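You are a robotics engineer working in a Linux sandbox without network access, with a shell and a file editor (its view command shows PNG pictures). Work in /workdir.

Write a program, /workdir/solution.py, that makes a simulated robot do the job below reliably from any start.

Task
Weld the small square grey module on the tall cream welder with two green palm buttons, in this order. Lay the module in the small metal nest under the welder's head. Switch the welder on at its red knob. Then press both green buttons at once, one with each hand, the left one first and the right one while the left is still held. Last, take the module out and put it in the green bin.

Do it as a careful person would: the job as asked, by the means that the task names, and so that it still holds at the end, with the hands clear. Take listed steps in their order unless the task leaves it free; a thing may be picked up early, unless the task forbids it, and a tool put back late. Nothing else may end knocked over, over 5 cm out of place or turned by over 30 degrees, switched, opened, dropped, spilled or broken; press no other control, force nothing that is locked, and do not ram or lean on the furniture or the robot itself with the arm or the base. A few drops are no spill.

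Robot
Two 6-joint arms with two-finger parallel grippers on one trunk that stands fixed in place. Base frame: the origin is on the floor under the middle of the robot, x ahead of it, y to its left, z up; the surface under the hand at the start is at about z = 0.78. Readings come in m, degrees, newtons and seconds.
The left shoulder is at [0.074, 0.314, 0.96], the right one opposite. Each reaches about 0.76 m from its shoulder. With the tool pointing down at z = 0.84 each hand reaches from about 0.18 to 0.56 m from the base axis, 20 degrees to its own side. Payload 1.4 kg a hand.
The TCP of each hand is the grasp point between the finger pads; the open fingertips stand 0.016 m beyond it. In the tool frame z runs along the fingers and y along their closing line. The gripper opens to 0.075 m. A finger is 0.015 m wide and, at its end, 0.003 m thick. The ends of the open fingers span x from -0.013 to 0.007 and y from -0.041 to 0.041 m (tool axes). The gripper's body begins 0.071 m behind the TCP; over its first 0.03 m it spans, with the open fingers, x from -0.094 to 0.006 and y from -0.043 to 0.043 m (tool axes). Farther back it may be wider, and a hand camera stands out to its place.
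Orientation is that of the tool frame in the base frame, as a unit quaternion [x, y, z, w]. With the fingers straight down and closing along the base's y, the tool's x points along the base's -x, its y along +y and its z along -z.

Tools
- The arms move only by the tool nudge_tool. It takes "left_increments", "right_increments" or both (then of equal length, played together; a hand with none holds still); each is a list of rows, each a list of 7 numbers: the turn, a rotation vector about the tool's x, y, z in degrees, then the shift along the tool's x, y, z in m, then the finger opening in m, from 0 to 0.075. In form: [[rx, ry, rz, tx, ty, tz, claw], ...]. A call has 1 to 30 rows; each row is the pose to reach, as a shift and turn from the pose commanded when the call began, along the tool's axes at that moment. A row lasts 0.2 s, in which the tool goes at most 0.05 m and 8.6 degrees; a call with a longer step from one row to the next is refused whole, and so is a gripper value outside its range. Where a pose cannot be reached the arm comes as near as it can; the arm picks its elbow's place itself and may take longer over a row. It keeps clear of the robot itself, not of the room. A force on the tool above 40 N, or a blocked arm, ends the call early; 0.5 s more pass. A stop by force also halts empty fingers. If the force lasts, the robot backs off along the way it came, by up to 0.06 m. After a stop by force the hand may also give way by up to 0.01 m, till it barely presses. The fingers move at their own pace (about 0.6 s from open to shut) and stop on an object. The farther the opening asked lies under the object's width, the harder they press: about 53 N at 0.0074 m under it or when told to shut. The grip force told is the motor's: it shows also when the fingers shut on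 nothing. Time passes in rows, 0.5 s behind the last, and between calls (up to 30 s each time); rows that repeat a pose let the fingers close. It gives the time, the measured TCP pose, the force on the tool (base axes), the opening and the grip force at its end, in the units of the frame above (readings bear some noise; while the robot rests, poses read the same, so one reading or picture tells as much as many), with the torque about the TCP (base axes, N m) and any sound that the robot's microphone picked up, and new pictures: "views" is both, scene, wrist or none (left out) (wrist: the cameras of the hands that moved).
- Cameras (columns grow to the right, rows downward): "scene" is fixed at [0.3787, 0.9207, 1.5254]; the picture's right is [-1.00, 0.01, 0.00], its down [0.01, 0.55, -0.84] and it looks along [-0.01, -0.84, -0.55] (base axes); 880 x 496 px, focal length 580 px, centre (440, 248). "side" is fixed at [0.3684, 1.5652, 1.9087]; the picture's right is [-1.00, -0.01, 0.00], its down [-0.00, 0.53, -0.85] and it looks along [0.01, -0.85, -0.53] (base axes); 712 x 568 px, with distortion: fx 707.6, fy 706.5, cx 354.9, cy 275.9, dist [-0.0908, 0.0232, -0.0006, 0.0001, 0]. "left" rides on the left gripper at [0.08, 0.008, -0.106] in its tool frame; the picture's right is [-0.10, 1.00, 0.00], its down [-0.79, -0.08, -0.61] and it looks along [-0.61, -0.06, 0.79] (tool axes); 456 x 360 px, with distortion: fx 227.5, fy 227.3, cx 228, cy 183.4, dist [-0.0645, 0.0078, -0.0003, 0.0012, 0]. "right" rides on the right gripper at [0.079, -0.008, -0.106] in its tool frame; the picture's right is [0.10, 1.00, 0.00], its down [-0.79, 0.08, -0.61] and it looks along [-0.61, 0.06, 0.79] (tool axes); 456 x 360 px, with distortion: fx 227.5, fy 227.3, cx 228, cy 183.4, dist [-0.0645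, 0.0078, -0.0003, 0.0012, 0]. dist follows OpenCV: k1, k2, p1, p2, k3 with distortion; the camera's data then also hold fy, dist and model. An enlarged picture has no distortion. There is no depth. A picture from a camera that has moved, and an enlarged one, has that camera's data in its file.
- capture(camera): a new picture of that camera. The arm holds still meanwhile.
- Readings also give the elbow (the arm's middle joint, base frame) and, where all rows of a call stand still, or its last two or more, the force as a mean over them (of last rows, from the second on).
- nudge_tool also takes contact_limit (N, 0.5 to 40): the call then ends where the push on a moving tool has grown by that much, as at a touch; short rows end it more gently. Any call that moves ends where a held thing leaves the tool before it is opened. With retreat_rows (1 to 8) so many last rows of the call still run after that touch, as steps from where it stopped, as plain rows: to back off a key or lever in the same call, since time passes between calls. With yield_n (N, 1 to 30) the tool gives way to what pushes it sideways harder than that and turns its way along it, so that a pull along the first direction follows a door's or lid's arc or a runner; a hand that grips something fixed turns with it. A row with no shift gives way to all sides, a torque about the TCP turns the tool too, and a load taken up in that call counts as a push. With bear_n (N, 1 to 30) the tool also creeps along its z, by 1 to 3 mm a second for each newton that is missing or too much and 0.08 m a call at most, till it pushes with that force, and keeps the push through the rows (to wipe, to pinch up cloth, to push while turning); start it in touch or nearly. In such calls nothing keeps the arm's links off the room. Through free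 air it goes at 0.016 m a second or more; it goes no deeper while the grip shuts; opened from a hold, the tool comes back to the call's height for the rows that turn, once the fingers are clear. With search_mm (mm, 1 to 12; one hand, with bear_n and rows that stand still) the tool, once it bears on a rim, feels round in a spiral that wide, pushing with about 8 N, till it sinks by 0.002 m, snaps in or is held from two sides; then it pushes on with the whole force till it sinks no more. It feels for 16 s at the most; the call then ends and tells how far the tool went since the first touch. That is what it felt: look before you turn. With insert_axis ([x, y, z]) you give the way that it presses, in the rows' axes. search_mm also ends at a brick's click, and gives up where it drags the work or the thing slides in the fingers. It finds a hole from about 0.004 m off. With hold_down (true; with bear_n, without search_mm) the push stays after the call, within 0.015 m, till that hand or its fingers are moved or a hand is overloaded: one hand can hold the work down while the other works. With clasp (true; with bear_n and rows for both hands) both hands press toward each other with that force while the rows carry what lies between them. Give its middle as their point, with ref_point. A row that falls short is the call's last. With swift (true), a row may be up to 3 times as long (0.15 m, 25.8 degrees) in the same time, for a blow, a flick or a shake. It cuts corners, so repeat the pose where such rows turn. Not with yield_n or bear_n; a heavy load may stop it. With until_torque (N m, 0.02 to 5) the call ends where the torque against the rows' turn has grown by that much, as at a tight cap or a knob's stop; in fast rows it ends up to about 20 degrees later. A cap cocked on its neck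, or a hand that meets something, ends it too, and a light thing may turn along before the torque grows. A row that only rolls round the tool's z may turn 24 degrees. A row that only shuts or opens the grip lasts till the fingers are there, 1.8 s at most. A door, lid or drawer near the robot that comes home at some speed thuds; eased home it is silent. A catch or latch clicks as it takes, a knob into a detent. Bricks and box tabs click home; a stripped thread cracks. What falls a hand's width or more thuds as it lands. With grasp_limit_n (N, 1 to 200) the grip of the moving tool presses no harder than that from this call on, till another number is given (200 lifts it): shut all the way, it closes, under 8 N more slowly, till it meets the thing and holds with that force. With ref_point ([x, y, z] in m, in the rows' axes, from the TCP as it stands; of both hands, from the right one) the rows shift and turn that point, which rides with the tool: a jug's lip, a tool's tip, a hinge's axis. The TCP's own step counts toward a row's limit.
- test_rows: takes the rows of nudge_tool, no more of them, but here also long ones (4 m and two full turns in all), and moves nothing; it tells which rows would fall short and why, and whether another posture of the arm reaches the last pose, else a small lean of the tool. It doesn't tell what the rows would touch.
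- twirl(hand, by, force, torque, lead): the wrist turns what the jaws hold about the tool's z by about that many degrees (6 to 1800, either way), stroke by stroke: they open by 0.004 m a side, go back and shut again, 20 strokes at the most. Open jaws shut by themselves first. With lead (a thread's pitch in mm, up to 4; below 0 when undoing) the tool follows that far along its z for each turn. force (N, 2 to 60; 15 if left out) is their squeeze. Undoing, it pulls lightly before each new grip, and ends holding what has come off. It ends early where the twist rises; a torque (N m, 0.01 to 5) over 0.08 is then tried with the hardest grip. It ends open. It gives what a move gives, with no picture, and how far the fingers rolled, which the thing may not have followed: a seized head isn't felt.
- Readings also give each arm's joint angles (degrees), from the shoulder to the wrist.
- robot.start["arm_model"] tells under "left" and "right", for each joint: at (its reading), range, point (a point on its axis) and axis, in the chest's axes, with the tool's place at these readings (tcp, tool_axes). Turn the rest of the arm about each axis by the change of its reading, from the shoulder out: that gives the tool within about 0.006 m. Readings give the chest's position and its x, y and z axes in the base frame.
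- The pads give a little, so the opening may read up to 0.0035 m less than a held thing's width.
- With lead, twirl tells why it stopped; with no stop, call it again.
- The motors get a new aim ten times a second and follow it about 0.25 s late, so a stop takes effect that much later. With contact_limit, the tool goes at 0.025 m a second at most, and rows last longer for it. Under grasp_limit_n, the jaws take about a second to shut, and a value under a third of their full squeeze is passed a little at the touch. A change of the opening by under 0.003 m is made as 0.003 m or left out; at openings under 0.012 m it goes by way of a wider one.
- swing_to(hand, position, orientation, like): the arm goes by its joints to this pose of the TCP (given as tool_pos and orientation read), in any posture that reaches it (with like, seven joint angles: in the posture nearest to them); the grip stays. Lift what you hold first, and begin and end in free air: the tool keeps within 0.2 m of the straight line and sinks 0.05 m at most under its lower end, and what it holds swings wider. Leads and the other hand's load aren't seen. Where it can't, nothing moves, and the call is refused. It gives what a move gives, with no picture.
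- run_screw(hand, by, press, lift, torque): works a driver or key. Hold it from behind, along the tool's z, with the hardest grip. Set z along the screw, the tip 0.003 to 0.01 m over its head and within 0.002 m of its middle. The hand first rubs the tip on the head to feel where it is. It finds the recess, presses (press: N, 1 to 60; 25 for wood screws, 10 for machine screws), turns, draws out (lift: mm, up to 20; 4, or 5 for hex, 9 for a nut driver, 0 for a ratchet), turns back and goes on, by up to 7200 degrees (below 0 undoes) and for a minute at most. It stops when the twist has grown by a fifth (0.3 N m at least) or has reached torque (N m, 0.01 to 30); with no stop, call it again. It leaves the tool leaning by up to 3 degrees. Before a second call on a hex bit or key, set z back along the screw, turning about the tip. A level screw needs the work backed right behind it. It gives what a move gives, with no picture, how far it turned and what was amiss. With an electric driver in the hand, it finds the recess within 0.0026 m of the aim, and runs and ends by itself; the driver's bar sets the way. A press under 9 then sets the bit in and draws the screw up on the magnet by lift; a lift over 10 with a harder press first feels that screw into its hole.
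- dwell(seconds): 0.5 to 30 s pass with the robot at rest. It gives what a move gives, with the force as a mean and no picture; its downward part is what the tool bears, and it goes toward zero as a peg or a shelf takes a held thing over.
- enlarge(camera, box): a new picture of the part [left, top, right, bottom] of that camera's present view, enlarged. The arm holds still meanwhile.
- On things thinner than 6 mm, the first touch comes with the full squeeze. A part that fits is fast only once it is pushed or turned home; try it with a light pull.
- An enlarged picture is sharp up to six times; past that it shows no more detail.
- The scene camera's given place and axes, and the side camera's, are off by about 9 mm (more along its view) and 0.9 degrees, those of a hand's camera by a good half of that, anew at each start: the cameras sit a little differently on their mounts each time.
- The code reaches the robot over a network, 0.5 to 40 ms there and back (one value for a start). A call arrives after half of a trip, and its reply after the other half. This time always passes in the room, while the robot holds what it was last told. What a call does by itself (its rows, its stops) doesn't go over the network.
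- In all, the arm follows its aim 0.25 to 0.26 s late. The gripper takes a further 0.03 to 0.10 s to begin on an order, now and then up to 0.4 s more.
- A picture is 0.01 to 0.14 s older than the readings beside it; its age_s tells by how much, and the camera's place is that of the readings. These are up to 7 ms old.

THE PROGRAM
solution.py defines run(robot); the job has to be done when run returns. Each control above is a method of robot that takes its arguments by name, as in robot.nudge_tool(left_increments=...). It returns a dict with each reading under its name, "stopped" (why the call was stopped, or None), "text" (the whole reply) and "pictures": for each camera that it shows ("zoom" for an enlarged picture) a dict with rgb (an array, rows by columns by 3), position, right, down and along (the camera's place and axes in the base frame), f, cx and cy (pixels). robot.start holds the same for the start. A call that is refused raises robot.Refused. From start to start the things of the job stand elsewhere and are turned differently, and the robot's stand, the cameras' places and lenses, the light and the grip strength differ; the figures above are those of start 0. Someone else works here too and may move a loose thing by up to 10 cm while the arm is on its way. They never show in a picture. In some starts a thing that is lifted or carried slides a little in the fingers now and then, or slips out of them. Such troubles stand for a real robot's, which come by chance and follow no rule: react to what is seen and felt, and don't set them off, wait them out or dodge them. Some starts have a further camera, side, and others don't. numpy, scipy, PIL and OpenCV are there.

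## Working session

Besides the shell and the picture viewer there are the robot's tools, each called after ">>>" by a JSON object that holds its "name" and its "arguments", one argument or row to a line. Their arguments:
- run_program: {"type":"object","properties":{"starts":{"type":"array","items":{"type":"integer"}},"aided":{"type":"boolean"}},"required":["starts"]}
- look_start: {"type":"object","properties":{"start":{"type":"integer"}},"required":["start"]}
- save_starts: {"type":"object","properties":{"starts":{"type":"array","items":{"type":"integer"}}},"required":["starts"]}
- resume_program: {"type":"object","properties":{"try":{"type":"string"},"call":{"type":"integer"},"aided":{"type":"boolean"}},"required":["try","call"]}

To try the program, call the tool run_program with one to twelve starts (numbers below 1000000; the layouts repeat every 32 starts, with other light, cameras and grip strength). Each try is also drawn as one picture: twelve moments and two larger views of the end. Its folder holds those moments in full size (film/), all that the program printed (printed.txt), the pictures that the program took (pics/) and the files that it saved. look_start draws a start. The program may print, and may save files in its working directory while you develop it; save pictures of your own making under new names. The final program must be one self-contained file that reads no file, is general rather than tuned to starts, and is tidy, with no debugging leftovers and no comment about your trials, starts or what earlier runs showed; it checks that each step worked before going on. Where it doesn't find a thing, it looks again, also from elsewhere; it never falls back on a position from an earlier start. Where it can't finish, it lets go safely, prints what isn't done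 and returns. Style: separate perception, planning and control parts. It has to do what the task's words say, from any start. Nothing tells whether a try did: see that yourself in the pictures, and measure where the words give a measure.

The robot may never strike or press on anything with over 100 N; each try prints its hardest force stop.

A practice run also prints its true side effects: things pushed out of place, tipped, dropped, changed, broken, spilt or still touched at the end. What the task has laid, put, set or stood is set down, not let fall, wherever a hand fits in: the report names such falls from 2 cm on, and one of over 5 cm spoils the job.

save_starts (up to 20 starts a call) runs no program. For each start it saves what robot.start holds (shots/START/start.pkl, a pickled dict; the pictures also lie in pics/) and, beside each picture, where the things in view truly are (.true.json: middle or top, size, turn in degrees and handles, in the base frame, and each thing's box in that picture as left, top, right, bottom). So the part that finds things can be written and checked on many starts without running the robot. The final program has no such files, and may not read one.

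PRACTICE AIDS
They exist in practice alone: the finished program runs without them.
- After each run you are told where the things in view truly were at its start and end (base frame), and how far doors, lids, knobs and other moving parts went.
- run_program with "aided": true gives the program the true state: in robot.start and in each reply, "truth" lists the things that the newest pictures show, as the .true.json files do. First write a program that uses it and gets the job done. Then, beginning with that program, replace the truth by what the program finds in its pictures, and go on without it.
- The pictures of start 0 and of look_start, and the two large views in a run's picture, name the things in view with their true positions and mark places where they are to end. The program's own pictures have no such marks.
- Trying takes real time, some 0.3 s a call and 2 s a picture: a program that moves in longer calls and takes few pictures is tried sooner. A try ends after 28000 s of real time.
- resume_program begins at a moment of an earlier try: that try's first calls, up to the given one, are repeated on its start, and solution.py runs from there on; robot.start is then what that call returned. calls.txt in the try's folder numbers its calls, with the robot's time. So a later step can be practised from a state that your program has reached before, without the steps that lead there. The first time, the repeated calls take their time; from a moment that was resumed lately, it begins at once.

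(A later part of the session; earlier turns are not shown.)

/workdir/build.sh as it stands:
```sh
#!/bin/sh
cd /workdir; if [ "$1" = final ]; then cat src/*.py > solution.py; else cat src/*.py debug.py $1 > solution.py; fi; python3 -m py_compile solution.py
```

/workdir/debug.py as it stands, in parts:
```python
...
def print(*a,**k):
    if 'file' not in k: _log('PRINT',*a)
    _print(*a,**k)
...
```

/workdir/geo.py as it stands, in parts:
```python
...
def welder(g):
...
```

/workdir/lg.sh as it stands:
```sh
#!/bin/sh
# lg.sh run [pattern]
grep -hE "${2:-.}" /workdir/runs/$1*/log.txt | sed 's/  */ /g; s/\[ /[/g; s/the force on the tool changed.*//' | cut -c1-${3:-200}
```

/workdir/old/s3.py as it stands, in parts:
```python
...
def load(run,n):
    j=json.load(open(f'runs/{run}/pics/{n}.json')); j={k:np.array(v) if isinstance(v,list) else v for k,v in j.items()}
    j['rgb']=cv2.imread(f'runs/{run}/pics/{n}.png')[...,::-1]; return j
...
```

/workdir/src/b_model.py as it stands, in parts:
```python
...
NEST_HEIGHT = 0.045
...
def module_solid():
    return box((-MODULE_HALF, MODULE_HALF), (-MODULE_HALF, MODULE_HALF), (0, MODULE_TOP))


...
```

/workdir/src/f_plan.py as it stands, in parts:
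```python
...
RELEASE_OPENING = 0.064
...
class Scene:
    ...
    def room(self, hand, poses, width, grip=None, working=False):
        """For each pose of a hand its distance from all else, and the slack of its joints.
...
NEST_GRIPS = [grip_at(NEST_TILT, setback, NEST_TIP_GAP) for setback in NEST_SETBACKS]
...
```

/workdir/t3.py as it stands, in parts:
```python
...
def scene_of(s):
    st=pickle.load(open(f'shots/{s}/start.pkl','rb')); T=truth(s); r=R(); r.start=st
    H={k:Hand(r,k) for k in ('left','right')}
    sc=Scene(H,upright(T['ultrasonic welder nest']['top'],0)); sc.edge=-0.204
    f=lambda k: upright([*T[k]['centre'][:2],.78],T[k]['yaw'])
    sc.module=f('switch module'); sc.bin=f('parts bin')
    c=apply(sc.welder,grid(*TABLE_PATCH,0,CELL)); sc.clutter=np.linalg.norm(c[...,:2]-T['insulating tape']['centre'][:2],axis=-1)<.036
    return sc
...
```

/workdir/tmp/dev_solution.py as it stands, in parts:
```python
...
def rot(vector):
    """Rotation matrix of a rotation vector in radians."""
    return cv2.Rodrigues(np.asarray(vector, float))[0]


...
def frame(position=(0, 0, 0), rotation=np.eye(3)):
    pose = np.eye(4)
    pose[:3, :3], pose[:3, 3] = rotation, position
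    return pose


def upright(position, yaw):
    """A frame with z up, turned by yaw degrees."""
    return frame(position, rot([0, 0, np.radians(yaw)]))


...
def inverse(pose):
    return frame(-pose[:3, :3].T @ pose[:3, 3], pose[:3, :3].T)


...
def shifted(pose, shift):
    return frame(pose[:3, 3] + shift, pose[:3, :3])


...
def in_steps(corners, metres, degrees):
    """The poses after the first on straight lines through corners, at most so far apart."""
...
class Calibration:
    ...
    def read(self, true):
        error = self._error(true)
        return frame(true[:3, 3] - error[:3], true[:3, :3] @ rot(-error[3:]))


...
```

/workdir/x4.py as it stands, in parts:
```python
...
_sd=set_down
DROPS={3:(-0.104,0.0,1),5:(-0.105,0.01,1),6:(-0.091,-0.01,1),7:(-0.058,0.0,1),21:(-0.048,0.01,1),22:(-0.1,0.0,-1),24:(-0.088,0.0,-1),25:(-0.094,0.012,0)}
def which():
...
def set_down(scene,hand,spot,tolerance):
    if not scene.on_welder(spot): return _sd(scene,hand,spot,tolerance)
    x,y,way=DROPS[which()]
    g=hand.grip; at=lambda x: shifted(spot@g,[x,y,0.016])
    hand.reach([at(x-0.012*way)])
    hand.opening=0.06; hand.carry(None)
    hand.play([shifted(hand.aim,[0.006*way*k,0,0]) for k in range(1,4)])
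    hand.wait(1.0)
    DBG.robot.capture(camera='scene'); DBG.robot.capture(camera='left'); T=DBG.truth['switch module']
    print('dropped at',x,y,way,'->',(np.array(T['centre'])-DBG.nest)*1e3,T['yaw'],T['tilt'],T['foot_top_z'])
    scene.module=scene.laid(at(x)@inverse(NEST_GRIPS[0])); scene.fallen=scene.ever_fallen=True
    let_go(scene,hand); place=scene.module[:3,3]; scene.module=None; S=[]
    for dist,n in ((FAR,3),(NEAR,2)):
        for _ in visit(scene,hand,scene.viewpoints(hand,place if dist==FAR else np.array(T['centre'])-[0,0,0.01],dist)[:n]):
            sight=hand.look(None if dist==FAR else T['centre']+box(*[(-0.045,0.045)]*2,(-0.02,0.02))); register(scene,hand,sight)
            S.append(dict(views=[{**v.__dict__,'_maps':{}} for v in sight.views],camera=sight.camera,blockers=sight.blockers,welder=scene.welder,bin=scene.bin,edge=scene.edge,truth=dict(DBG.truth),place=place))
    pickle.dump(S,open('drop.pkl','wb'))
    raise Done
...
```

>>> {"name": "run_program", "arguments": {
  "starts": [3,5,6,7,21,22,24,25],
  "aided": true
}}

```text
start 3: the program crashed; ended at 63 s after 58 calls; force stops 0; side effects: switch module was let fall 5 cm into its place; picture: runs/031_start3/film.png
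truly, at the start (base frame, m): switch module middle [0.519, 0.21, 0.79], turned 82.0 degrees; ultrasonic welder nest top [0.64, 0.05, 0.825], turned -90.0 degrees; ultrasonic welder power switch middle [0.589, 0.05, 1.07], turned to -0.0 degrees (shut 0.0, open 90.0); ultrasonic welder left palm button middle [0.59, 0.165, 0.822], slid to -0.0 (shut 0.0, open 0.004); ultrasonic welder right palm button middle [0.59, -0.065, 0.822], slid to -0.0 (shut 0.0, open 0.004); parts bin middle [0.588, -0.254, 0.81], turned 127.0 degrees; insulating tape middle [0.54, 0.301, 0.789], turned 0.0 degrees; ultrasonic welder tool middle [0.64, 0.05, 0.91], slid to -0.0 (shut 0.0, open 0.012); ultrasonic welder ram middle [0.64, 0.05, 1.008], slid to -0.0 (shut 0.0, open 0.06); cross screwdriver middle [0.6, -0.68, 0.795], turned 15.0 degrees
truly, at the end (base frame, m): switch module middle [0.506, 0.045, 0.806], turned 102.0 degrees; ultrasonic welder nest top [0.64, 0.05, 0.825], turned -90.0 degrees; ultrasonic welder power switch middle [0.589, 0.05, 1.07], turned to -0.0 degrees (shut 0.0, open 90.0); ultrasonic welder left palm button middle [0.59, 0.165, 0.822], slid to -0.0 (shut 0.0, open 0.004); ultrasonic welder right palm button middle [0.59, -0.065, 0.822], slid to -0.0 (shut 0.0, open 0.004); parts bin middle [0.588, -0.254, 0.81], turned 127.0 degrees; ultrasonic welder tool middle [0.64, 0.05, 0.91], slid to -0.0 (shut 0.0, open 0.012); ultrasonic welder ram middle [0.64, 0.05, 1.008], slid to -0.0 (shut 0.0, open 0.06); insulating tape middle [0.54, 0.301, 0.789], turned 0.0 degrees
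truly, parts that move: ultrasonic welder power switch turns from 0 (shut) to 90 (open) degrees: -0 at the start, -0 to -0 on the way, -0 at the end; ultrasonic welder left palm button slides from 0 (shut) to 4 (open) mm: -0 at the start, -0 to -0 on the way, -0 at the end; ultrasonic welder right palm button slides from 0 (shut) to 4 (open) mm: -0 at the start, -0 to -0 on the way, -0 at the end; ultrasonic welder tool slides from 0 (shut) to 12 (open) mm: -0 at the start, -0 to -0 on the way, -0 at the end; ultrasonic welder ram slides from 0 (shut) to 60 (open) mm: -0 at the start, -0 to -0 on the way, -0 at the end
dropped at -0.104 0.0 1 -> [-134.   -5.  -19.] 102.0 90 [0.78, 0.832]
Traceback (most recent call last):
  File "solution.py", line 2010, in run
    try: _run2(robot)
         ~~~~~^^^^^^^
  File "solution.py", line 1942, in run
    try: _run(_Robot(robot))
         ~~~~^^^^^^^^^^^^^^^
  File "solution.py", line 1845, in run
    carry_out(scene, steps[0][1])
    ~~~~~~~~~^^^^^^^^^^^^^^^^^^^^
  File "solution.py", line 1832, in carry_out
    return step(scene)
  File "solution.py", line 1715, in load_nest
    bring(scene, lambda: [scene.welder], NEST_GRIPS,
    ~~~~~^^^^^^^^^^^^^^^^^^^^^^^^^^^^^^^^^^^^^^^^^^^
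  File "solution.py", line 1701, in bring
    put(scene, transfer.hand, transfer.target)
    ~~~^^^^^^^^^^^^^^^^^^^^^^^^^^^^^^^^^^^^^^^
  File "solution.py", line 1649, in put
    return set_down(scene, hand, spot, 0.002)
  File "solution.py", line 2000, in set_down
    scene.module=scene.laid(at(x)@inverse(NEST_GRIPS[0])); scene.fallen=scene.ever_fallen=True
                            ~~^^^
  File "solution.py", line 1993, in <lambda>
    at=lambda x: shifted(spot@hand.grip,[x,y,0.016])
                         ~~~~^~~~~~~~~~
ValueError: matmul: Input operand 1 does not have enough dimensions (has 0, gufunc core with signature (n?,k),(k,m?)->(n?,m?) requires 1)

start 5: the program crashed; ended at 66 s after 60 calls; force stops 0; side effects: body was dropped, not set down; switch module was let fall 6 cm into its place; picture: runs/031_start5/film.png
truly, at the start (base frame, m): switch module middle [0.49, 0.116, 0.79], turned -80.0 degrees; ultrasonic welder nest top [0.64, 0.0, 0.825], turned -90.0 degrees; ultrasonic welder power switch middle [0.589, 0.0, 1.07], turned to -0.0 degrees (shut 0.0, open 90.0); ultrasonic welder left palm button middle [0.59, 0.115, 0.822], slid to -0.0 (shut 0.0, open 0.004); ultrasonic welder right palm button middle [0.59, -0.115, 0.822], slid to -0.0 (shut 0.0, open 0.004); parts bin middle [0.548, -0.345, 0.81], turned 73.0 degrees; insulating tape middle [0.54, 0.297, 0.789], turned 0.0 degrees; ultrasonic welder tool middle [0.64, 0.0, 0.91], slid to -0.0 (shut 0.0, open 0.012); ultrasonic welder ram middle [0.64, 0.0, 1.008], slid to -0.0 (shut 0.0, open 0.06)
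truly, at the end (base frame, m): switch module middle [0.525, 0.009, 0.79], turned -91.0 degrees; ultrasonic welder nest top [0.64, 0.0, 0.825], turned -90.0 degrees; ultrasonic welder power switch middle [0.589, 0.0, 1.07], turned to -0.0 degrees (shut 0.0, open 90.0); ultrasonic welder left palm button middle [0.59, 0.115, 0.822], slid to -0.0 (shut 0.0, open 0.004); ultrasonic welder right palm button middle [0.59, -0.115, 0.822], slid to -0.0 (shut 0.0, open 0.004); parts bin middle [0.548, -0.345, 0.81], turned 73.0 degrees; ultrasonic welder tool middle [0.64, 0.0, 0.91], slid to -0.0 (shut 0.0, open 0.012); ultrasonic welder ram middle [0.64, 0.0, 1.008], slid to -0.0 (shut 0.0, open 0.06); insulating tape middle [0.54, 0.297, 0.789], turned 0.0 degrees
truly, parts that move: ultrasonic welder power switch turns from 0 (shut) to 90 (open) degrees: -0 at the start, -0 to -0 on the way, -0 at the end; ultrasonic welder left palm button slides from 0 (shut) to 4 (open) mm: -0 at the start, -0 to -0 on the way, -0 at the end; ultrasonic welder right palm button slides from 0 (shut) to 4 (open) mm: -0 at the start, -0 to -0 on the way, -0 at the end; ultrasonic welder tool slides from 0 (shut) to 12 (open) mm: -0 at the start, -0 to -0 on the way, -0 at the end; ultrasonic welder ram slides from 0 (shut) to 60 (open) mm: -0 at the start, -0 to -0 on the way, -0 at the end
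dropped at -0.098 0.01 1 -> [-115.    9.  -35.] -91.0 0 [0.78, 0.8]
Traceback (most recent call last):
  File "solution.py", line 2010, in run
    try: _run2(robot)
         ~~~~~^^^^^^^
  File "solution.py", line 1942, in run
    try: _run(_Robot(robot))
         ~~~~^^^^^^^^^^^^^^^
  File "solution.py", line 1845, in run
    carry_out(scene, steps[0][1])
    ~~~~~~~~~^^^^^^^^^^^^^^^^^^^^
  File "solution.py", line 1832, in carry_out
    return step(scene)
  File "solution.py", line 1715, in load_nest
    bring(scene, lambda: [scene.welder], NEST_GRIPS,
    ~~~~~^^^^^^^^^^^^^^^^^^^^^^^^^^^^^^^^^^^^^^^^^^^
  File "solution.py", line 1701, in bring
    put(scene, transfer.hand, transfer.target)
    ~~~^^^^^^^^^^^^^^^^^^^^^^^^^^^^^^^^^^^^^^^
  File "solution.py", line 1649, in put
    return set_down(scene, hand, spot, 0.002)
  File "solution.py", line 2000, in set_down
    scene.module=scene.laid(at(x)@inverse(NEST_GRIPS[0])); scene.fallen=scene.ever_fallen=True
                            ~~^^^
  File "solution.py", line 1993, in <lambda>
    at=lambda x: shifted(spot@hand.grip,[x,y,0.016])
                         ~~~~^~~~~~~~~~
ValueError: matmul: Input operand 1 does not have enough dimensions (has 0, gufunc core with signature (n?,k),(k,m?)->(n?,m?) requires 1)

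start 6: the program crashed; ended at 65 s after 58 calls; force stops 0; side effects: body was dropped, not set down; switch module was let fall 6 cm into its place; picture: runs/031_start6/film.png
truly, at the start (base frame, m): switch module middle [0.535, 0.188, 0.79], turned 62.0 degrees; ultrasonic welder nest top [0.69, 0.1, 0.825], turned -90.0 degrees; ultrasonic welder power switch middle [0.639, 0.1, 1.07], turned to -0.0 degrees (shut 0.0, open 90.0); ultrasonic welder left palm button middle [0.64, 0.215, 0.822], slid to -0.0 (shut 0.0, open 0.004); ultrasonic welder right palm button middle [0.64, -0.015, 0.822], slid to -0.0 (shut 0.0, open 0.004); parts bin middle [0.589, -0.207, 0.81], turned 17.0 degrees; insulating tape middle [0.59, 0.373, 0.789], turned 0.0 degrees; ultrasonic welder tool middle [0.69, 0.1, 0.91], slid to -0.0 (shut 0.0, open 0.012); ultrasonic welder ram middle [0.69, 0.1, 1.008], slid to -0.0 (shut 0.0, open 0.06); cross screwdriver middle [0.65, -0.63, 0.795], turned 15.0 degrees
truly, at the end (base frame, m): switch module middle [0.527, 0.098, 0.79], turned 72.0 degrees; ultrasonic welder nest top [0.69, 0.1, 0.825], turned -90.0 degrees; ultrasonic welder power switch middle [0.639, 0.1, 1.07], turned to -0.0 degrees (shut 0.0, open 90.0); ultrasonic welder left palm button middle [0.64, 0.215, 0.822], slid to -0.0 (shut 0.0, open 0.004); ultrasonic welder right palm button middle [0.64, -0.015, 0.822], slid to -0.0 (shut 0.0, open 0.004); parts bin middle [0.589, -0.207, 0.81], turned 17.0 degrees; ultrasonic welder tool middle [0.69, 0.1, 0.91], slid to -0.0 (shut 0.0, open 0.012); ultrasonic welder ram middle [0.69, 0.1, 1.008], slid to -0.0 (shut 0.0, open 0.06); insulating tape middle [0.59, 0.373, 0.789], turned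 0.0 degrees
truly, parts that move: ultrasonic welder power switch turns from 0 (shut) to 90 (open) degrees: -0 at the start, -0 to -0 on the way, -0 at the end; ultrasonic welder left palm button slides from 0 (shut) to 4 (open) mm: -0 at the start, -0 to -0 on the way, -0 at the end; ultrasonic welder right palm button slides from 0 (shut) to 4 (open) mm: -0 at the start, -0 to -0 on the way, -0 at the end; ultrasonic welder tool slides from 0 (shut) to 12 (open) mm: -0 at the start, -0 to -0 on the way, -0 at the end; ultrasonic welder ram slides from 0 (shut) to 60 (open) mm: -0 at the start, -0 to -0 on the way, -0 at the end
dropped at -0.091 -0.01 1 -> [-163.   -2.  -35.] 72.0 180 [0.78, 0.8]
Traceback (most recent call last):
  File "solution.py", line 2010, in run
    try: _run2(robot)
         ~~~~~^^^^^^^
  File "solution.py", line 1942, in run
    try: _run(_Robot(robot))
         ~~~~^^^^^^^^^^^^^^^
  File "solution.py", line 1845, in run
    carry_out(scene, steps[0][1])
    ~~~~~~~~~^^^^^^^^^^^^^^^^^^^^
  File "solution.py", line 1832, in carry_out
    return step(scene)
  File "solution.py", line 1715, in load_nest
    bring(scene, lambda: [scene.welder], NEST_GRIPS,
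    ~~~~~^^^^^^^^^^^^^^^^^^^^^^^^^^^^^^^^^^^^^^^^^^^
  File "solution.py", line 1701, in bring
    put(scene, transfer.hand, transfer.target)
    ~~~^^^^^^^^^^^^^^^^^^^^^^^^^^^^^^^^^^^^^^^
  File "solution.py", line 1649, in put
    return set_down(scene, hand, spot, 0.002)
  File "solution.py", line 2000, in set_down
    scene.module=scene.laid(at(x)@inverse(NEST_GRIPS[0])); scene.fallen=scene.ever_fallen=True
                            ~~^^^
  File "solution.py", line 1993, in <lambda>
    at=lambda x: shifted(spot@hand.grip,[x,y,0.016])
                         ~~~~^~~~~~~~~~
ValueError: matmul: Input operand 1 does not have enough dimensions (has 0, gufunc core with signature (n?,k),(k,m?)->(n?,m?) requires 1)

start 7: the program crashed; ended at 95 s after 82 calls; force stops 0; side effects: switch module was let fall 3 cm into its place; picture: runs/031_start7/film.png
truly, at the start (base frame, m): switch module middle [0.564, 0.105, 0.79], turned 139.0 degrees; ultrasonic welder nest top [0.69, 0.1, 0.825], turned -90.0 degrees; ultrasonic welder power switch middle [0.639, 0.1, 1.07], turned to -0.0 degrees (shut 0.0, open 90.0); ultrasonic welder left palm button middle [0.64, 0.215, 0.822], slid to -0.0 (shut 0.0, open 0.004); ultrasonic welder right palm button middle [0.64, -0.015, 0.822], slid to -0.0 (shut 0.0, open 0.004); parts bin middle [0.604, -0.235, 0.81], turned 35.0 degrees; insulating tape middle [0.59, 0.32, 0.789], turned 0.0 degrees; ultrasonic welder tool middle [0.69, 0.1, 0.91], slid to -0.0 (shut 0.0, open 0.012); ultrasonic welder ram middle [0.69, 0.1, 1.008], slid to -0.0 (shut 0.0, open 0.06); cross screwdriver middle [0.65, -0.63, 0.795], turned 15.0 degrees
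truly, at the end (base frame, m): switch module middle [0.614, 0.103, 0.818], turned -175.0 degrees; ultrasonic welder nest top [0.69, 0.1, 0.825], turned -90.0 degrees; ultrasonic welder power switch middle [0.639, 0.1, 1.07], turned to -0.0 degrees (shut 0.0, open 90.0); ultrasonic welder left palm button middle [0.64, 0.215, 0.822], slid to -0.0 (shut 0.0, open 0.004); ultrasonic welder right palm button middle [0.64, -0.015, 0.822], slid to -0.0 (shut 0.0, open 0.004); parts bin middle [0.604, -0.235, 0.81], turned 35.0 degrees; ultrasonic welder tool middle [0.69, 0.1, 0.91], slid to -0.0 (shut 0.0, open 0.012); ultrasonic welder ram middle [0.69, 0.1, 1.008], slid to -0.0 (shut 0.0, open 0.06); insulating tape middle [0.59, 0.32, 0.789], turned 0.0 degrees
truly, parts that move: ultrasonic welder power switch turns from 0 (shut) to 90 (open) degrees: -0 at the start, -0 to -0 on the way, -0 at the end; ultrasonic welder left palm button slides from 0 (shut) to 4 (open) mm: -0 at the start, -0 to -0 on the way, -0 at the end; ultrasonic welder right palm button slides from 0 (shut) to 4 (open) mm: -0 at the start, -0 to -0 on the way, -0 at the end; ultrasonic welder tool slides from 0 (shut) to 12 (open) mm: -0 at the start, -0 to -0 on the way, -0 at the end; ultrasonic welder ram slides from 0 (shut) to 60 (open) mm: -0 at the start, -0 to -0 on the way, -0 at the end
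dropped at -0.058 0.0 1 -> [-76.   3.  -7.] -175.0 0 [0.808, 0.828]
Traceback (most recent call last):
  File "solution.py", line 2010, in run
    try: _run2(robot)
         ~~~~~^^^^^^^
  File "solution.py", line 1942, in run
    try: _run(_Robot(robot))
         ~~~~^^^^^^^^^^^^^^^
  File "solution.py", line 1845, in run
    carry_out(scene, steps[0][1])
    ~~~~~~~~~^^^^^^^^^^^^^^^^^^^^
  File "solution.py", line 1832, in carry_out
    return step(scene)
  File "solution.py", line 1715, in load_nest
    bring(scene, lambda: [scene.welder], NEST_GRIPS,
    ~~~~~^^^^^^^^^^^^^^^^^^^^^^^^^^^^^^^^^^^^^^^^^^^
  File "solution.py", line 1701, in bring
    put(scene, transfer.hand, transfer.target)
    ~~~^^^^^^^^^^^^^^^^^^^^^^^^^^^^^^^^^^^^^^^
  File "solution.py", line 1649, in put
    return set_down(scene, hand, spot, 0.002)
  File "solution.py", line 2000, in set_down
    scene.module=scene.laid(at(x)@inverse(NEST_GRIPS[0])); scene.fallen=scene.ever_fallen=True
                            ~~^^^
  File "solution.py", line 1993, in <lambda>
    at=lambda x: shifted(spot@hand.grip,[x,y,0.016])
                         ~~~~^~~~~~~~~~
ValueError: matmul: Input operand 1 does not have enough dimensions (has 0, gufunc core with signature (n?,k),(k,m?)->(n?,m?) requires 1)

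start 21: the program crashed; ended at 67 s after 58 calls; force stops 0; side effects: none; picture: runs/031_start21/film.png
truly, at the start (base frame, m): switch module middle [0.507, 0.148, 0.79], turned 133.0 degrees; ultrasonic welder nest top [0.64, 0.0, 0.825], turned -90.0 degrees; ultrasonic welder power switch middle [0.589, 0.0, 1.07], turned to -0.0 degrees (shut 0.0, open 90.0); ultrasonic welder left palm button middle [0.59, 0.115, 0.822], slid to -0.0 (shut 0.0, open 0.004); ultrasonic welder right palm button middle [0.59, -0.115, 0.822], slid to -0.0 (shut 0.0, open 0.004); parts bin middle [0.595, -0.367, 0.81], turned -152.0 degrees; insulating tape middle [0.656, 0.36, 0.789], turned 0.0 degrees; ultrasonic welder tool middle [0.64, 0.0, 0.91], slid to -0.0 (shut 0.0, open 0.012); ultrasonic welder ram middle [0.64, 0.0, 1.008], slid to -0.0 (shut 0.0, open 0.06)
truly, at the end (base frame, m): switch module middle [0.568, 0.005, 0.818], turned 82.0 degrees; ultrasonic welder nest top [0.64, 0.0, 0.825], turned -90.0 degrees; ultrasonic welder power switch middle [0.589, 0.0, 1.07], turned to -0.0 degrees (shut 0.0, open 90.0); ultrasonic welder left palm button middle [0.59, 0.115, 0.822], slid to -0.0 (shut 0.0, open 0.004); ultrasonic welder right palm button middle [0.59, -0.115, 0.822], slid to -0.0 (shut 0.0, open 0.004); parts bin middle [0.595, -0.367, 0.81], turned -152.0 degrees; ultrasonic welder tool middle [0.64, 0.0, 0.91], slid to -0.0 (shut 0.0, open 0.012); ultrasonic welder ram middle [0.64, 0.0, 1.008], slid to -0.0 (shut 0.0, open 0.06); insulating tape middle [0.656, 0.36, 0.789], turned 0.0 degrees
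truly, parts that move: ultrasonic welder power switch turns from 0 (shut) to 90 (open) degrees: -0 at the start, -0 to -0 on the way, -0 at the end; ultrasonic welder left palm button slides from 0 (shut) to 4 (open) mm: -0 at the start, -0 to -0 on the way, -0 at the end; ultrasonic welder right palm button slides from 0 (shut) to 4 (open) mm: -0 at the start, -0 to -0 on the way, -0 at the end; ultrasonic welder tool slides from 0 (shut) to 12 (open) mm: -0 at the start, -0 to -0 on the way, -0 at the end; ultrasonic welder ram slides from 0 (shut) to 60 (open) mm: -0 at the start, -0 to -0 on the way, -0 at the end
dropped at -0.048 0.01 1 -> [-72.   5.  -7.] 82.0 0 [0.808, 0.828]
Traceback (most recent call last):
  File "solution.py", line 2010, in run
    try: _run2(robot)
         ~~~~~^^^^^^^
  File "solution.py", line 1942, in run
    try: _run(_Robot(robot))
         ~~~~^^^^^^^^^^^^^^^
  File "solution.py", line 1845, in run
    carry_out(scene, steps[0][1])
    ~~~~~~~~~^^^^^^^^^^^^^^^^^^^^
  File "solution.py", line 1832, in carry_out
    return step(scene)
  File "solution.py", line 1715, in load_nest
    bring(scene, lambda: [scene.welder], NEST_GRIPS,
    ~~~~~^^^^^^^^^^^^^^^^^^^^^^^^^^^^^^^^^^^^^^^^^^^
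  File "solution.py", line 1701, in bring
    put(scene, transfer.hand, transfer.target)
    ~~~^^^^^^^^^^^^^^^^^^^^^^^^^^^^^^^^^^^^^^^
  File "solution.py", line 1649, in put
    return set_down(scene, hand, spot, 0.002)
  File "solution.py", line 2000, in set_down
    scene.module=scene.laid(at(x)@inverse(NEST_GRIPS[0])); scene.fallen=scene.ever_fallen=True
                            ~~^^^
  File "solution.py", line 1993, in <lambda>
    at=lambda x: shifted(spot@hand.grip,[x,y,0.016])
                         ~~~~^~~~~~~~~~
ValueError: matmul: Input operand 1 does not have enough dimensions (has 0, gufunc core with signature (n?,k),(k,m?)->(n?,m?) requires 1)

start 22: the program crashed; ended at 105 s after 86 calls; force stops 0; side effects: body was dropped, not set down; switch module was let fall 6 cm into its place; picture: runs/031_start22/film.png
truly, at the start (base frame, m): switch module middle [0.627, 0.333, 0.79], turned 94.0 degrees; ultrasonic welder nest top [0.64, 0.05, 0.825], turned -90.0 degrees; ultrasonic welder power switch middle [0.589, 0.05, 1.07], turned to -0.0 degrees (shut 0.0, open 90.0); ultrasonic welder left palm button middle [0.59, 0.165, 0.822], slid to -0.0 (shut 0.0, open 0.004); ultrasonic welder right palm button middle [0.59, -0.065, 0.822], slid to -0.0 (shut 0.0, open 0.004); parts bin middle [0.594, -0.251, 0.81], turned -73.0 degrees; insulating tape middle [0.54, 0.452, 0.789], turned 0.0 degrees; ultrasonic welder tool middle [0.64, 0.05, 0.91], slid to -0.0 (shut 0.0, open 0.012); cross screwdriver middle [0.6, -0.68, 0.795], turned 15.0 degrees; ultrasonic welder ram middle [0.64, 0.05, 1.008], slid to -0.0 (shut 0.0, open 0.06)
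truly, at the end (base frame, m): 
truly, parts that move: ultrasonic welder power switch turns from 0 (shut) to 90 (open) degrees: -0 at the start, -0 to -0 on the way, -0 at the end; ultrasonic welder left palm button slides from 0 (shut) to 4 (open) mm: -0 at the start, -0 to -0 on the way, -0 at the end; ultrasonic welder right palm button slides from 0 (shut) to 4 (open) mm: -0 at the start, -0 to -0 on the way, -0 at the end; ultrasonic welder tool slides from 0 (shut) to 12 (open) mm: -0 at the start, -0 to -0 on the way, -0 at the end; ultrasonic welder ram slides from 0 (shut) to 60 (open) mm: -0 at the start, -0 to -0 on the way, -0 at the end; screw station power switch turns from 0 (shut) to 90 (open) degrees: -0 at the start, -0 to -0 on the way, -0 at the end
dropped at -0.1 0.0 -1 -> [-90.  -1.  27.] 90.0 1 [0.841, 0.862]
Traceback (most recent call last):
  File "solution.py", line 2010, in run
    try: _run2(robot)
         ~~~~~^^^^^^^
  File "solution.py", line 1942, in run
    try: _run(_Robot(robot))
         ~~~~^^^^^^^^^^^^^^^
  File "solution.py", line 1845, in run
    carry_out(scene, steps[0][1])
    ~~~~~~~~~^^^^^^^^^^^^^^^^^^^^
  File "solution.py", line 1832, in carry_out
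    return step(scene)
  File "solution.py", line 1715, in load_nest
    bring(scene, lambda: [scene.welder], NEST_GRIPS,
    ~~~~~^^^^^^^^^^^^^^^^^^^^^^^^^^^^^^^^^^^^^^^^^^^
  File "solution.py", line 1701, in bring
    put(scene, transfer.hand, transfer.target)
    ~~~^^^^^^^^^^^^^^^^^^^^^^^^^^^^^^^^^^^^^^^
  File "solution.py", line 1649, in put
    return set_down(scene, hand, spot, 0.002)
  File "solution.py", line 2000, in set_down
    scene.module=scene.laid(at(x)@inverse(NEST_GRIPS[0])); scene.fallen=scene.ever_fallen=True
                            ~~^^^
  File "solution.py", line 1993, in <lambda>
    at=lambda x: shifted(spot@hand.grip,[x,y,0.016])
                         ~~~~^~~~~~~~~~
ValueError: matmul: Input operand 1 does not have enough dimensions (has 0, gufunc core with signature (n?,k),(k,m?)->(n?,m?) requires 1)

start 24: the program crashed; ended at 112 s after 83 calls; force stops 0; side effects: switch module was let fall 3 cm into its place; picture: runs/031_start24/film.png
truly, at the start (base frame, m): switch module middle [0.563, 0.25, 0.79], turned -71.0 degrees; ultrasonic welder nest top [0.64, 0.05, 0.825], turned -90.0 degrees; ultrasonic welder power switch middle [0.589, 0.05, 1.07], turned to -0.0 degrees (shut 0.0, open 90.0); ultrasonic welder left palm button middle [0.59, 0.165, 0.822], slid to -0.0 (shut 0.0, open 0.004); ultrasonic welder right palm button middle [0.59, -0.065, 0.822], slid to -0.0 (shut 0.0, open 0.004); parts bin middle [0.643, -0.219, 0.81], turned 25.0 degrees; insulating tape middle [0.54, 0.459, 0.789], turned 0.0 degrees; ultrasonic welder tool middle [0.64, 0.05, 0.91], slid to -0.0 (shut 0.0, open 0.012); ultrasonic welder ram middle [0.64, 0.05, 1.008], slid to -0.0 (shut 0.0, open 0.06);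 cross screwdriver middle [0.6, -0.68, 0.795], turned 15.0 degrees
truly, at the end (base frame, m): switch module middle [0.563, 0.056, 0.818], turned -96.0 degrees; ultrasonic welder nest top [0.64, 0.05, 0.825], turned -90.0 degrees; ultrasonic welder power switch middle [0.589, 0.05, 1.07], turned to -0.0 degrees (shut 0.0, open 90.0); ultrasonic welder left palm button middle [0.59, 0.165, 0.822], slid to -0.0 (shut 0.0, open 0.004); ultrasonic welder right palm button middle [0.59, -0.065, 0.822], slid to -0.0 (shut 0.0, open 0.004); parts bin middle [0.643, -0.219, 0.81], turned 25.0 degrees; ultrasonic welder tool middle [0.64, 0.05, 0.91], slid to -0.0 (shut 0.0, open 0.012); ultrasonic welder ram middle [0.64, 0.05, 1.008], slid to -0.0 (shut 0.0, open 0.06); insulating tape middle [0.54, 0.459, 0.789], turned 0.0 degrees
truly, parts that move: ultrasonic welder power switch turns from 0 (shut) to 90 (open) degrees: -0 at the start, -0 to -0 on the way, -0 at the end; ultrasonic welder left palm button slides from 0 (shut) to 4 (open) mm: -0 at the start, -0 to -0 on the way, -0 at the end; ultrasonic welder right palm button slides from 0 (shut) to 4 (open) mm: -0 at the start, -0 to -0 on the way, -0 at the end; ultrasonic welder tool slides from 0 (shut) to 12 (open) mm: -0 at the start, -0 to -0 on the way, -0 at the end; ultrasonic welder ram slides from 0 (shut) to 60 (open) mm: -0 at the start, -0 to -0 on the way, -0 at the end
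Trying again: the module isn't where it was.
dropped at -0.088 0.0 -1 -> [-77.   6.  -7.] -96.0 0 [0.808, 0.828]
Traceback (most recent call last):
  File "solution.py", line 2010, in run
    try: _run2(robot)
         ~~~~~^^^^^^^
  File "solution.py", line 1942, in run
    try: _run(_Robot(robot))
         ~~~~^^^^^^^^^^^^^^^
  File "solution.py", line 1845, in run
    carry_out(scene, steps[0][1])
    ~~~~~~~~~^^^^^^^^^^^^^^^^^^^^
  File "solution.py", line 1832, in carry_out
    return step(scene)
  File "solution.py", line 1715, in load_nest
    bring(scene, lambda: [scene.welder], NEST_GRIPS,
    ~~~~~^^^^^^^^^^^^^^^^^^^^^^^^^^^^^^^^^^^^^^^^^^^
  File "solution.py", line 1701, in bring
    put(scene, transfer.hand, transfer.target)
    ~~~^^^^^^^^^^^^^^^^^^^^^^^^^^^^^^^^^^^^^^^
  File "solution.py", line 1649, in put
    return set_down(scene, hand, spot, 0.002)
  File "solution.py", line 2000, in set_down
    scene.module=scene.laid(at(x)@inverse(NEST_GRIPS[0])); scene.fallen=scene.ever_fallen=True
                            ~~^^^
  File "solution.py", line 1993, in <lambda>
    at=lambda x: shifted(spot@hand.grip,[x,y,0.016])
                         ~~~~^~~~~~~~~~
ValueError: matmul: Input operand 1 does not have enough dimensions (has 0, gufunc core with signature (n?,k),(k,m?)->(n?,m?) requires 1)

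start 25: the program crashed; ended at 78 s after 63 calls; force stops 0; side effects: body was dropped, not set down; switch module was let fall 5 cm into its place; picture: runs/031_start25/film.png
truly, at the start (base frame, m): switch module middle [0.519, 0.292, 0.79], turned 123.0 degrees; ultrasonic welder nest top [0.64, 0.0, 0.825], turned -90.0 degrees; ultrasonic welder power switch middle [0.589, 0.0, 1.07], turned to -0.0 degrees (shut 0.0, open 90.0); ultrasonic welder left palm button middle [0.59, 0.115, 0.822], slid to -0.0 (shut 0.0, open 0.004); ultrasonic welder right palm button middle [0.59, -0.115, 0.822], slid to -0.0 (shut 0.0, open 0.004); parts bin middle [0.597, -0.281, 0.81], turned -146.0 degrees; insulating tape middle [0.605, 0.36, 0.789], turned 0.0 degrees; ultrasonic welder tool middle [0.64, 0.0, 0.91], slid to -0.0 (shut 0.0, open 0.012); ultrasonic welder ram middle [0.64, 0.0, 1.008], slid to -0.0 (shut 0.0, open 0.06)
truly, at the end (base frame, m): switch module middle [0.499, 0.009, 0.79], turned 109.0 degrees; ultrasonic welder nest top [0.64, 0.0, 0.825], turned -90.0 degrees; ultrasonic welder power switch middle [0.589, 0.0, 1.07], turned to -0.0 degrees (shut 0.0, open 90.0); ultrasonic welder left palm button middle [0.59, 0.115, 0.822], slid to -0.0 (shut 0.0, open 0.004); ultrasonic welder right palm button middle [0.59, -0.115, 0.822], slid to -0.0 (shut 0.0, open 0.004); parts bin middle [0.597, -0.281, 0.81], turned -146.0 degrees; ultrasonic welder tool middle [0.64, 0.0, 0.91], slid to -0.0 (shut 0.0, open 0.012); ultrasonic welder ram middle [0.64, 0.0, 1.008], slid to -0.0 (shut 0.0, open 0.06); insulating tape middle [0.605, 0.36, 0.789], turned 0.0 degrees
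truly, parts that move: ultrasonic welder power switch turns from 0 (shut) to 90 (open) degrees: -0 at the start, -0 to -0 on the way, -0 at the end; ultrasonic welder left palm button slides from 0 (shut) to 4 (open) mm: -0 at the start, -0 to -0 on the way, -0 at the end; ultrasonic welder right palm button slides from 0 (shut) to 4 (open) mm: -0 at the start, -0 to -0 on the way, -0 at the end; ultrasonic welder tool slides from 0 (shut) to 12 (open) mm: -0 at the start, -0 to -0 on the way, -0 at the end; ultrasonic welder ram slides from 0 (shut) to 60 (open) mm: -0 at the start, -0 to -0 on the way, -0 at the end
dropped at -0.094 0.012 0 -> [-141.    9.  -35.] 109.0 180 [0.78, 0.8]
Traceback (most recent call last):
  File "solution.py", line 2010, in run
    try: _run2(robot)
         ~~~~~^^^^^^^
  File "solution.py", line 1942, in run
    try: _run(_Robot(robot))
         ~~~~^^^^^^^^^^^^^^^
  File "solution.py", line 1845, in run
    carry_out(scene, steps[0][1])
    ~~~~~~~~~^^^^^^^^^^^^^^^^^^^^
  File "solution.py", line 1832, in carry_out
    return step(scene)
  File "solution.py", line 1715, in load_nest
    bring(scene, lambda: [scene.welder], NEST_GRIPS,
    ~~~~~^^^^^^^^^^^^^^^^^^^^^^^^^^^^^^^^^^^^^^^^^^^
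  File "solution.py", line 1701, in bring
    put(scene, transfer.hand, transfer.target)
    ~~~^^^^^^^^^^^^^^^^^^^^^^^^^^^^^^^^^^^^^^^
  File "solution.py", line 1649, in put
    return set_down(scene, hand, spot, 0.002)
  File "solution.py", line 2000, in set_down
    scene.module=scene.laid(at(x)@inverse(NEST_GRIPS[0])); scene.fallen=scene.ever_fallen=True
                            ~~^^^
  File "solution.py", line 1993, in <lambda>
    at=lambda x: shifted(spot@hand.grip,[x,y,0.016])
                         ~~~~^~~~~~~~~~
ValueError: matmul: Input operand 1 does not have enough dimensions (has 0, gufunc core with signature (n?,k),(k,m?)->(n?,m?) requires 1)
```

```bash
cd /workdir && python3 - <<'EOF'
s=open('x4.py').read()
s=s.replace("at=lambda x: shifted(spot@hand.grip,[x,y,0.016])","g=hand.grip; at=lambda x: shifted(spot@g,[x,y,0.016])")
s=s.replace("DROPS={3:(-0.104,0.0,1),5:(-0.098,0.01,1),","DROPS={3:(-0.104,0.0,1),5:(-0.105,0.01,1),")
open('x4.py','w').write(s)
EOF
./build.sh x4.py; python3 -c "
import pickle,numpy as np
st=pickle.load(open('shots/3/start.pkl','rb')); print(st['arm_model']['left']['range'])"; cat runs/031_start22/printed.txt | head -3; ./lg.sh 031_start22 . 170 | tail -8
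```

```text
[[-148.0, 173.0], [-88.0, 118.0], [0.0, 0.0], [2.0, 175.0], [-88.0, 88.0], [2.0, 178.0], [-118.0, 118.0]]
dropped at -0.1 0.0 -1 -> [-90.  -1.  27.] 90.0 1 [0.841, 0.862]
Traceback (most recent call last):
[75 94] feel left short 2.1 miss [1.5 -0.4 2.1] rot [0.2 -0.2 -0.2] TRUE [-136. 201. -45.] yaw 15 tilt 0
[76 96] opening left 0.0 -> 0.0511
[77 97] reach<draw_back left read+ [-1.9 1.6 38.9] miss [-1.5 0. 2.9]
[78 100] go<face_nest left read+ [23.3 -199.5 20.1] miss [-0.9 1. 2.4]
[81 101] f21 fit_welder sup 0.78 n 468 [-6.8 -4.6 1.5 -2.3 1.3 -0.2]
[82 102] reach<set_down left read+ [22.8 -2.8 3.3] miss [0.9 0.6 1.6]
[86 105] PRINT dropped at -0.1 0.0 -1 -> [-90. -1. 27.] 90.0 1 [0.841, 0.862]
[86 105] END cpu 13.772942535
```

>>> {"name": "run_program", "arguments": {
  "starts": [3,5,25],
  "aided": true
}}

```text
start 3: the program ran to its end; ended at 84 s after 79 calls; force stops 0; side effects: body was dropped, not set down; switch module was let fall 6 cm into its place; picture: runs/032_start3/film.png
truly, at the start (base frame, m): switch module middle [0.519, 0.21, 0.79], turned 82.0 degrees; ultrasonic welder nest top [0.64, 0.05, 0.825], turned -90.0 degrees; ultrasonic welder power switch middle [0.589, 0.05, 1.07], turned to -0.0 degrees (shut 0.0, open 90.0); ultrasonic welder left palm button middle [0.59, 0.165, 0.822], slid to -0.0 (shut 0.0, open 0.004); ultrasonic welder right palm button middle [0.59, -0.065, 0.822], slid to -0.0 (shut 0.0, open 0.004); parts bin middle [0.588, -0.254, 0.81], turned 127.0 degrees; insulating tape middle [0.54, 0.301, 0.789], turned 0.0 degrees; ultrasonic welder tool middle [0.64, 0.05, 0.91], slid to -0.0 (shut 0.0, open 0.012); ultrasonic welder ram middle [0.64, 0.05, 1.008], slid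 to -0.0 (shut 0.0, open 0.06); cross screwdriver middle [0.6, -0.68, 0.795], turned 15.0 degrees
truly, at the end (base frame, m): switch module middle [0.48, 0.086, 0.79], turned 46.0 degrees; ultrasonic welder nest top [0.64, 0.05, 0.825], turned -90.0 degrees; ultrasonic welder power switch middle [0.589, 0.05, 1.07], turned to -0.0 degrees (shut 0.0, open 90.0); ultrasonic welder left palm button middle [0.59, 0.165, 0.822], slid to -0.0 (shut 0.0, open 0.004); ultrasonic welder right palm button middle [0.59, -0.065, 0.822], slid to -0.0 (shut 0.0, open 0.004); parts bin middle [0.588, -0.254, 0.81], turned 127.0 degrees; insulating tape middle [0.54, 0.301, 0.789], turned 0.0 degrees; ultrasonic welder tool middle [0.64, 0.05, 0.91], slid to -0.0 (shut 0.0, open 0.012); ultrasonic welder ram middle [0.64, 0.05, 1.008], slid to -0.0 (shut 0.0, open 0.06)
truly, parts that move: ultrasonic welder power switch turns from 0 (shut) to 90 (open) degrees: -0 at the start, -0 to -0 on the way, -0 at the end; ultrasonic welder left palm button slides from 0 (shut) to 4 (open) mm: -0 at the start, -0 to -0 on the way, -0 at the end; ultrasonic welder right palm button slides from 0 (shut) to 4 (open) mm: -0 at the start, -0 to -0 on the way, -0 at the end; ultrasonic welder tool slides from 0 (shut) to 12 (open) mm: -0 at the start, -0 to -0 on the way, -0 at the end; ultrasonic welder ram slides from 0 (shut) to 60 (open) mm: -0 at the start, -0 to -0 on the way, -0 at the end
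dropped at -0.104 0.0 1 -> [-160.   36.  -35.] 46.0 180 [0.78, 0.8]

start 5: the program ran to its end; ended at 84 s after 79 calls; force stops 0; side effects: body was dropped, not set down; switch module was let fall 6 cm into its place; picture: runs/032_start5/film.png
truly, at the start (base frame, m): switch module middle [0.49, 0.116, 0.79], turned -80.0 degrees; ultrasonic welder nest top [0.64, 0.0, 0.825], turned -90.0 degrees; ultrasonic welder power switch middle [0.589, 0.0, 1.07], turned to -0.0 degrees (shut 0.0, open 90.0); ultrasonic welder left palm button middle [0.59, 0.115, 0.822], slid to -0.0 (shut 0.0, open 0.004); ultrasonic welder right palm button middle [0.59, -0.115, 0.822], slid to -0.0 (shut 0.0, open 0.004); parts bin middle [0.548, -0.345, 0.81], turned 73.0 degrees; insulating tape middle [0.54, 0.297, 0.789], turned 0.0 degrees; ultrasonic welder tool middle [0.64, 0.0, 0.91], slid to -0.0 (shut 0.0, open 0.012); ultrasonic welder ram middle [0.64, 0.0, 1.008], slid to -0.0 (shut 0.0, open 0.06)
truly, at the end (base frame, m): switch module middle [0.52, 0.01, 0.79], turned -94.0 degrees; ultrasonic welder nest top [0.64, 0.0, 0.825], turned -90.0 degrees; ultrasonic welder power switch middle [0.589, 0.0, 1.07], turned to -0.0 degrees (shut 0.0, open 90.0); ultrasonic welder left palm button middle [0.59, 0.115, 0.822], slid to -0.0 (shut 0.0, open 0.004); ultrasonic welder right palm button middle [0.59, -0.115, 0.822], slid to -0.0 (shut 0.0, open 0.004); parts bin middle [0.548, -0.345, 0.81], turned 73.0 degrees; ultrasonic welder tool middle [0.64, 0.0, 0.91], slid to -0.0 (shut 0.0, open 0.012); ultrasonic welder ram middle [0.64, 0.0, 1.008], slid to -0.0 (shut 0.0, open 0.06)
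truly, parts that move: ultrasonic welder power switch turns from 0 (shut) to 90 (open) degrees: -0 at the start, -0 to -0 on the way, -0 at the end; ultrasonic welder left palm button slides from 0 (shut) to 4 (open) mm: -0 at the start, -0 to -0 on the way, -0 at the end; ultrasonic welder right palm button slides from 0 (shut) to 4 (open) mm: -0 at the start, -0 to -0 on the way, -0 at the end; ultrasonic welder tool slides from 0 (shut) to 12 (open) mm: -0 at the start, -0 to -0 on the way, -0 at the end; ultrasonic welder ram slides from 0 (shut) to 60 (open) mm: -0 at the start, -0 to -0 on the way, -0 at the end
dropped at -0.105 0.01 1 -> [-120.   10.  -35.] -94.0 0 [0.78, 0.8]

start 25: the program ran to its end; ended at 142 s after 112 calls; force stops 0; side effects: switch module was let fall 5 cm into its place; picture: runs/032_start25/film.png
truly, at the start (base frame, m): switch module middle [0.519, 0.292, 0.79], turned 123.0 degrees; ultrasonic welder nest top [0.64, 0.0, 0.825], turned -90.0 degrees; ultrasonic welder power switch middle [0.589, 0.0, 1.07], turned to -0.0 degrees (shut 0.0, open 90.0); ultrasonic welder left palm button middle [0.59, 0.115, 0.822], slid to -0.0 (shut 0.0, open 0.004); ultrasonic welder right palm button middle [0.59, -0.115, 0.822], slid to -0.0 (shut 0.0, open 0.004); parts bin middle [0.597, -0.281, 0.81], turned -146.0 degrees; insulating tape middle [0.605, 0.36, 0.789], turned 0.0 degrees; ultrasonic welder tool middle [0.64, 0.0, 0.91], slid to -0.0 (shut 0.0, open 0.012); ultrasonic welder ram middle [0.64, 0.0, 1.008], slid to -0.0 (shut 0.0, open 0.06)
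truly, at the end (base frame, m): switch module middle [0.495, 0.014, 0.79], turned 10.0 degrees; ultrasonic welder nest top [0.64, 0.0, 0.825], turned -90.0 degrees; ultrasonic welder power switch middle [0.589, 0.0, 1.07], turned to -0.0 degrees (shut 0.0, open 90.0); ultrasonic welder left palm button middle [0.59, 0.115, 0.822], slid to -0.0 (shut 0.0, open 0.004); ultrasonic welder right palm button middle [0.59, -0.115, 0.822], slid to -0.0 (shut 0.0, open 0.004); parts bin middle [0.597, -0.281, 0.81], turned -146.0 degrees; ultrasonic welder tool middle [0.64, 0.0, 0.91], slid to -0.0 (shut 0.0, open 0.012); ultrasonic welder ram middle [0.64, 0.0, 1.008], slid to -0.0 (shut 0.0, open 0.06)
truly, parts that move: ultrasonic welder power switch turns from 0 (shut) to 90 (open) degrees: -0 at the start, -0 to -0 on the way, -0 at the end; ultrasonic welder left palm button slides from 0 (shut) to 4 (open) mm: -0 at the start, -0 to -0 on the way, -0 at the end; ultrasonic welder right palm button slides from 0 (shut) to 4 (open) mm: -0 at the start, -0 to -0 on the way, -0 at the end; ultrasonic welder tool slides from 0 (shut) to 12 (open) mm: -0 at the start, -0 to -0 on the way, -0 at the end; ultrasonic welder ram slides from 0 (shut) to 60 (open) mm: -0 at the start, -0 to -0 on the way, -0 at the end
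Trying again: the module slipped out of the fingers.
dropped at -0.094 0.012 0 -> [-145.   14.  -35.] 10.0 180 [0.78, 0.8]
```

```bash
cd /workdir && cat > t37.py <<'EOF'
from t3 import *
def pitched(angle):
    turn=rot([0,np.radians(angle),0]); c=module_solid()@turn.T
    return frame([-c[:,0].mean(),0,-c[:,2].min()],turn)
for s in (0,3,7):
    sc=scene_of(s); sc.module=None; h=sc.hands['left']; print('nest',sc.welder[:3,3])
    g=NEST_GRIPS[1]
    for phi in (60,80,90,118):
        for x,y in ((-0.14,0.0),(-0.14,0.12),(-0.14,0.24)):
            out=[]
            for yaw in range(-180,180,20):
                tgt=sc.welder@upright((x,y,-NEST_HEIGHT),yaw)@pitched(180+phi)@inverse(pitched(180))
                pose=tgt@g; d,sl=sc.room(h,[shifted(pose,[0,0,.03]),pose],RELEASE_OPENING,g,True)
                if sl.min()>=0:
                    take=sc.welder@upright((x,y,-NEST_HEIGHT+.036),0)@g
                    ok=sc.room(h,in_steps([take,shifted(pose,[0,0,.03])],.02,6),.052,g)[1].min()>-1
                    out.append(f'{yaw}:{d.min()*1e3:.0f}/{np.degrees(sl.min()):.0f}{"" if ok else "x"}')
            print(' ',phi,y,*out)
EOF
python3 t37.py
```

```text
nest [0.59  0.1   0.825]
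  60 0.0 -140:14/4 -120:10/20 -100:4/22 -80:-3/23 -60:-10/24 -40:-18/24 -20:-24/24 0:-26/24 20:-25/23 40:-21/22 60:-16/21 80:-9/10
  60 0.12 -120:30/9 -100:30/26 -80:24/28 -60:21/29 -40:21/30 -20:25/31 0:32/31 20:28/30 40:24/29 60:24/28 80:28/26 100:30/5
  60 0.24 -100:68/11 -80:71/27 -60:82/29 -40:75/30 -20:69/31 0:73/32 20:82/31 40:79/31 60:82/30 80:85/28 100:85/23 120:85/3
  80 0.0 -140:33/12 -120:30/21 -100:30/9 40:-44/6 60:-19/18 80:8/18
  80 0.12 -120:30/18 -100:19/24 -80:-2/15 -60:-31/7 20:11/1 40:11/8 60:15/17 80:29/26 100:30/15
  80 0.24 -100:47/21 -80:33/24 -60:40/15 -40:35/7 -20:39/1 40:64/3 60:65/10 80:65/19 100:64/28 120:65/12
  90 0.0 -140:33/16 -120:30/19 -100:30/1 60:7/14 80:12/22
  90 0.12 -120:30/22 -100:30/22 -80:-13/7 60:12/9 80:27/24 100:30/19
  90 0.24 -120:51/3 -100:36/26 -80:12/21 -60:17/7 80:48/12 100:43/27 120:51/16
  118 0.0 -140:6/25 -120:1/5 80:0/33 100:6/2
  118 0.12 -140:6/4 -120:6/33 -100:6/5 80:6/10 100:6/32
  118 0.24 -120:6/9 -100:6/33 -80:-6/2 100:3/14 120:6/28
nest [0.64  0.05  0.825]
  60 0.0 -140:15/2 -120:11/2 -100:5/1 40:-21/0 60:-15/2 80:-8/2
  60 0.12 -120:30/13 -100:29/17 -80:23/18 -60:20/19 -40:20/20 -20:23/20 0:29/20 20:28/19 40:24/19 60:24/18 80:28/16
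  60 0.24 -100:3/18 -80:3/21 -60:3/22 -40:3/23 -20:3/24 0:3/24 20:3/24 40:3/23 60:3/22 80:3/21 100:3/16
  80 0.0 -140:33/13 80:7/14
  80 0.12 -120:30/21 -100:20/11 60:15/6 80:29/19 100:30/8
  80 0.24 -120:3/6 -100:3/24 -80:3/12 60:3/2 80:3/14 100:3/24 120:3/3
  90 0.0 -140:33/16 80:12/17
  90 0.12 -140:33/3 -120:30/25 -100:30/6 80:27/19 100:30/11
  90 0.24 -120:3/9 -100:3/24 -80:3/6 80:3/9 100:3/26 120:3/6
  118 0.0 -140:6/24 80:0/25
  118 0.12 -140:6/6 -120:6/23 80:3/9 100:3/18
  118 0.24 -120:3/16 -100:3/16 100:3/21 120:3/12
nest [0.69  0.1   0.825]
  60 0.0
  60 0.12 -120:30/6 -100:30/7 -80:25/7 -60:22/7 -40:22/4 -20:26/1 0:33/1 20:28/4 40:24/7 60:24/7 80:28/7 100:30/6
  60 0.24 -100:3/8 -80:3/8 -60:3/9 -40:3/9 -20:3/9 0:3/7 20:3/8 40:3/9 60:3/9 80:3/9 100:3/8 120:3/1
  80 0.0 -140:33/5
  80 0.12 -120:30/13 -100:17/5 80:29/3 100:30/15
  80 0.24 -100:3/18 -80:3/0 100:3/11 120:3/8
  90 0.0 -140:33/7 80:12/5 100:30/2
  90 0.12 -120:30/16 -100:30/1 100:23/18
  90 0.24 -120:3/0 -100:3/21 100:3/10 120:3/11
  118 0.0 -140:6/10 100:6/3
  118 0.12 -120:6/24 100:3/27
  118 0.24 -120:3/2 -100:3/21 120:3/17
```

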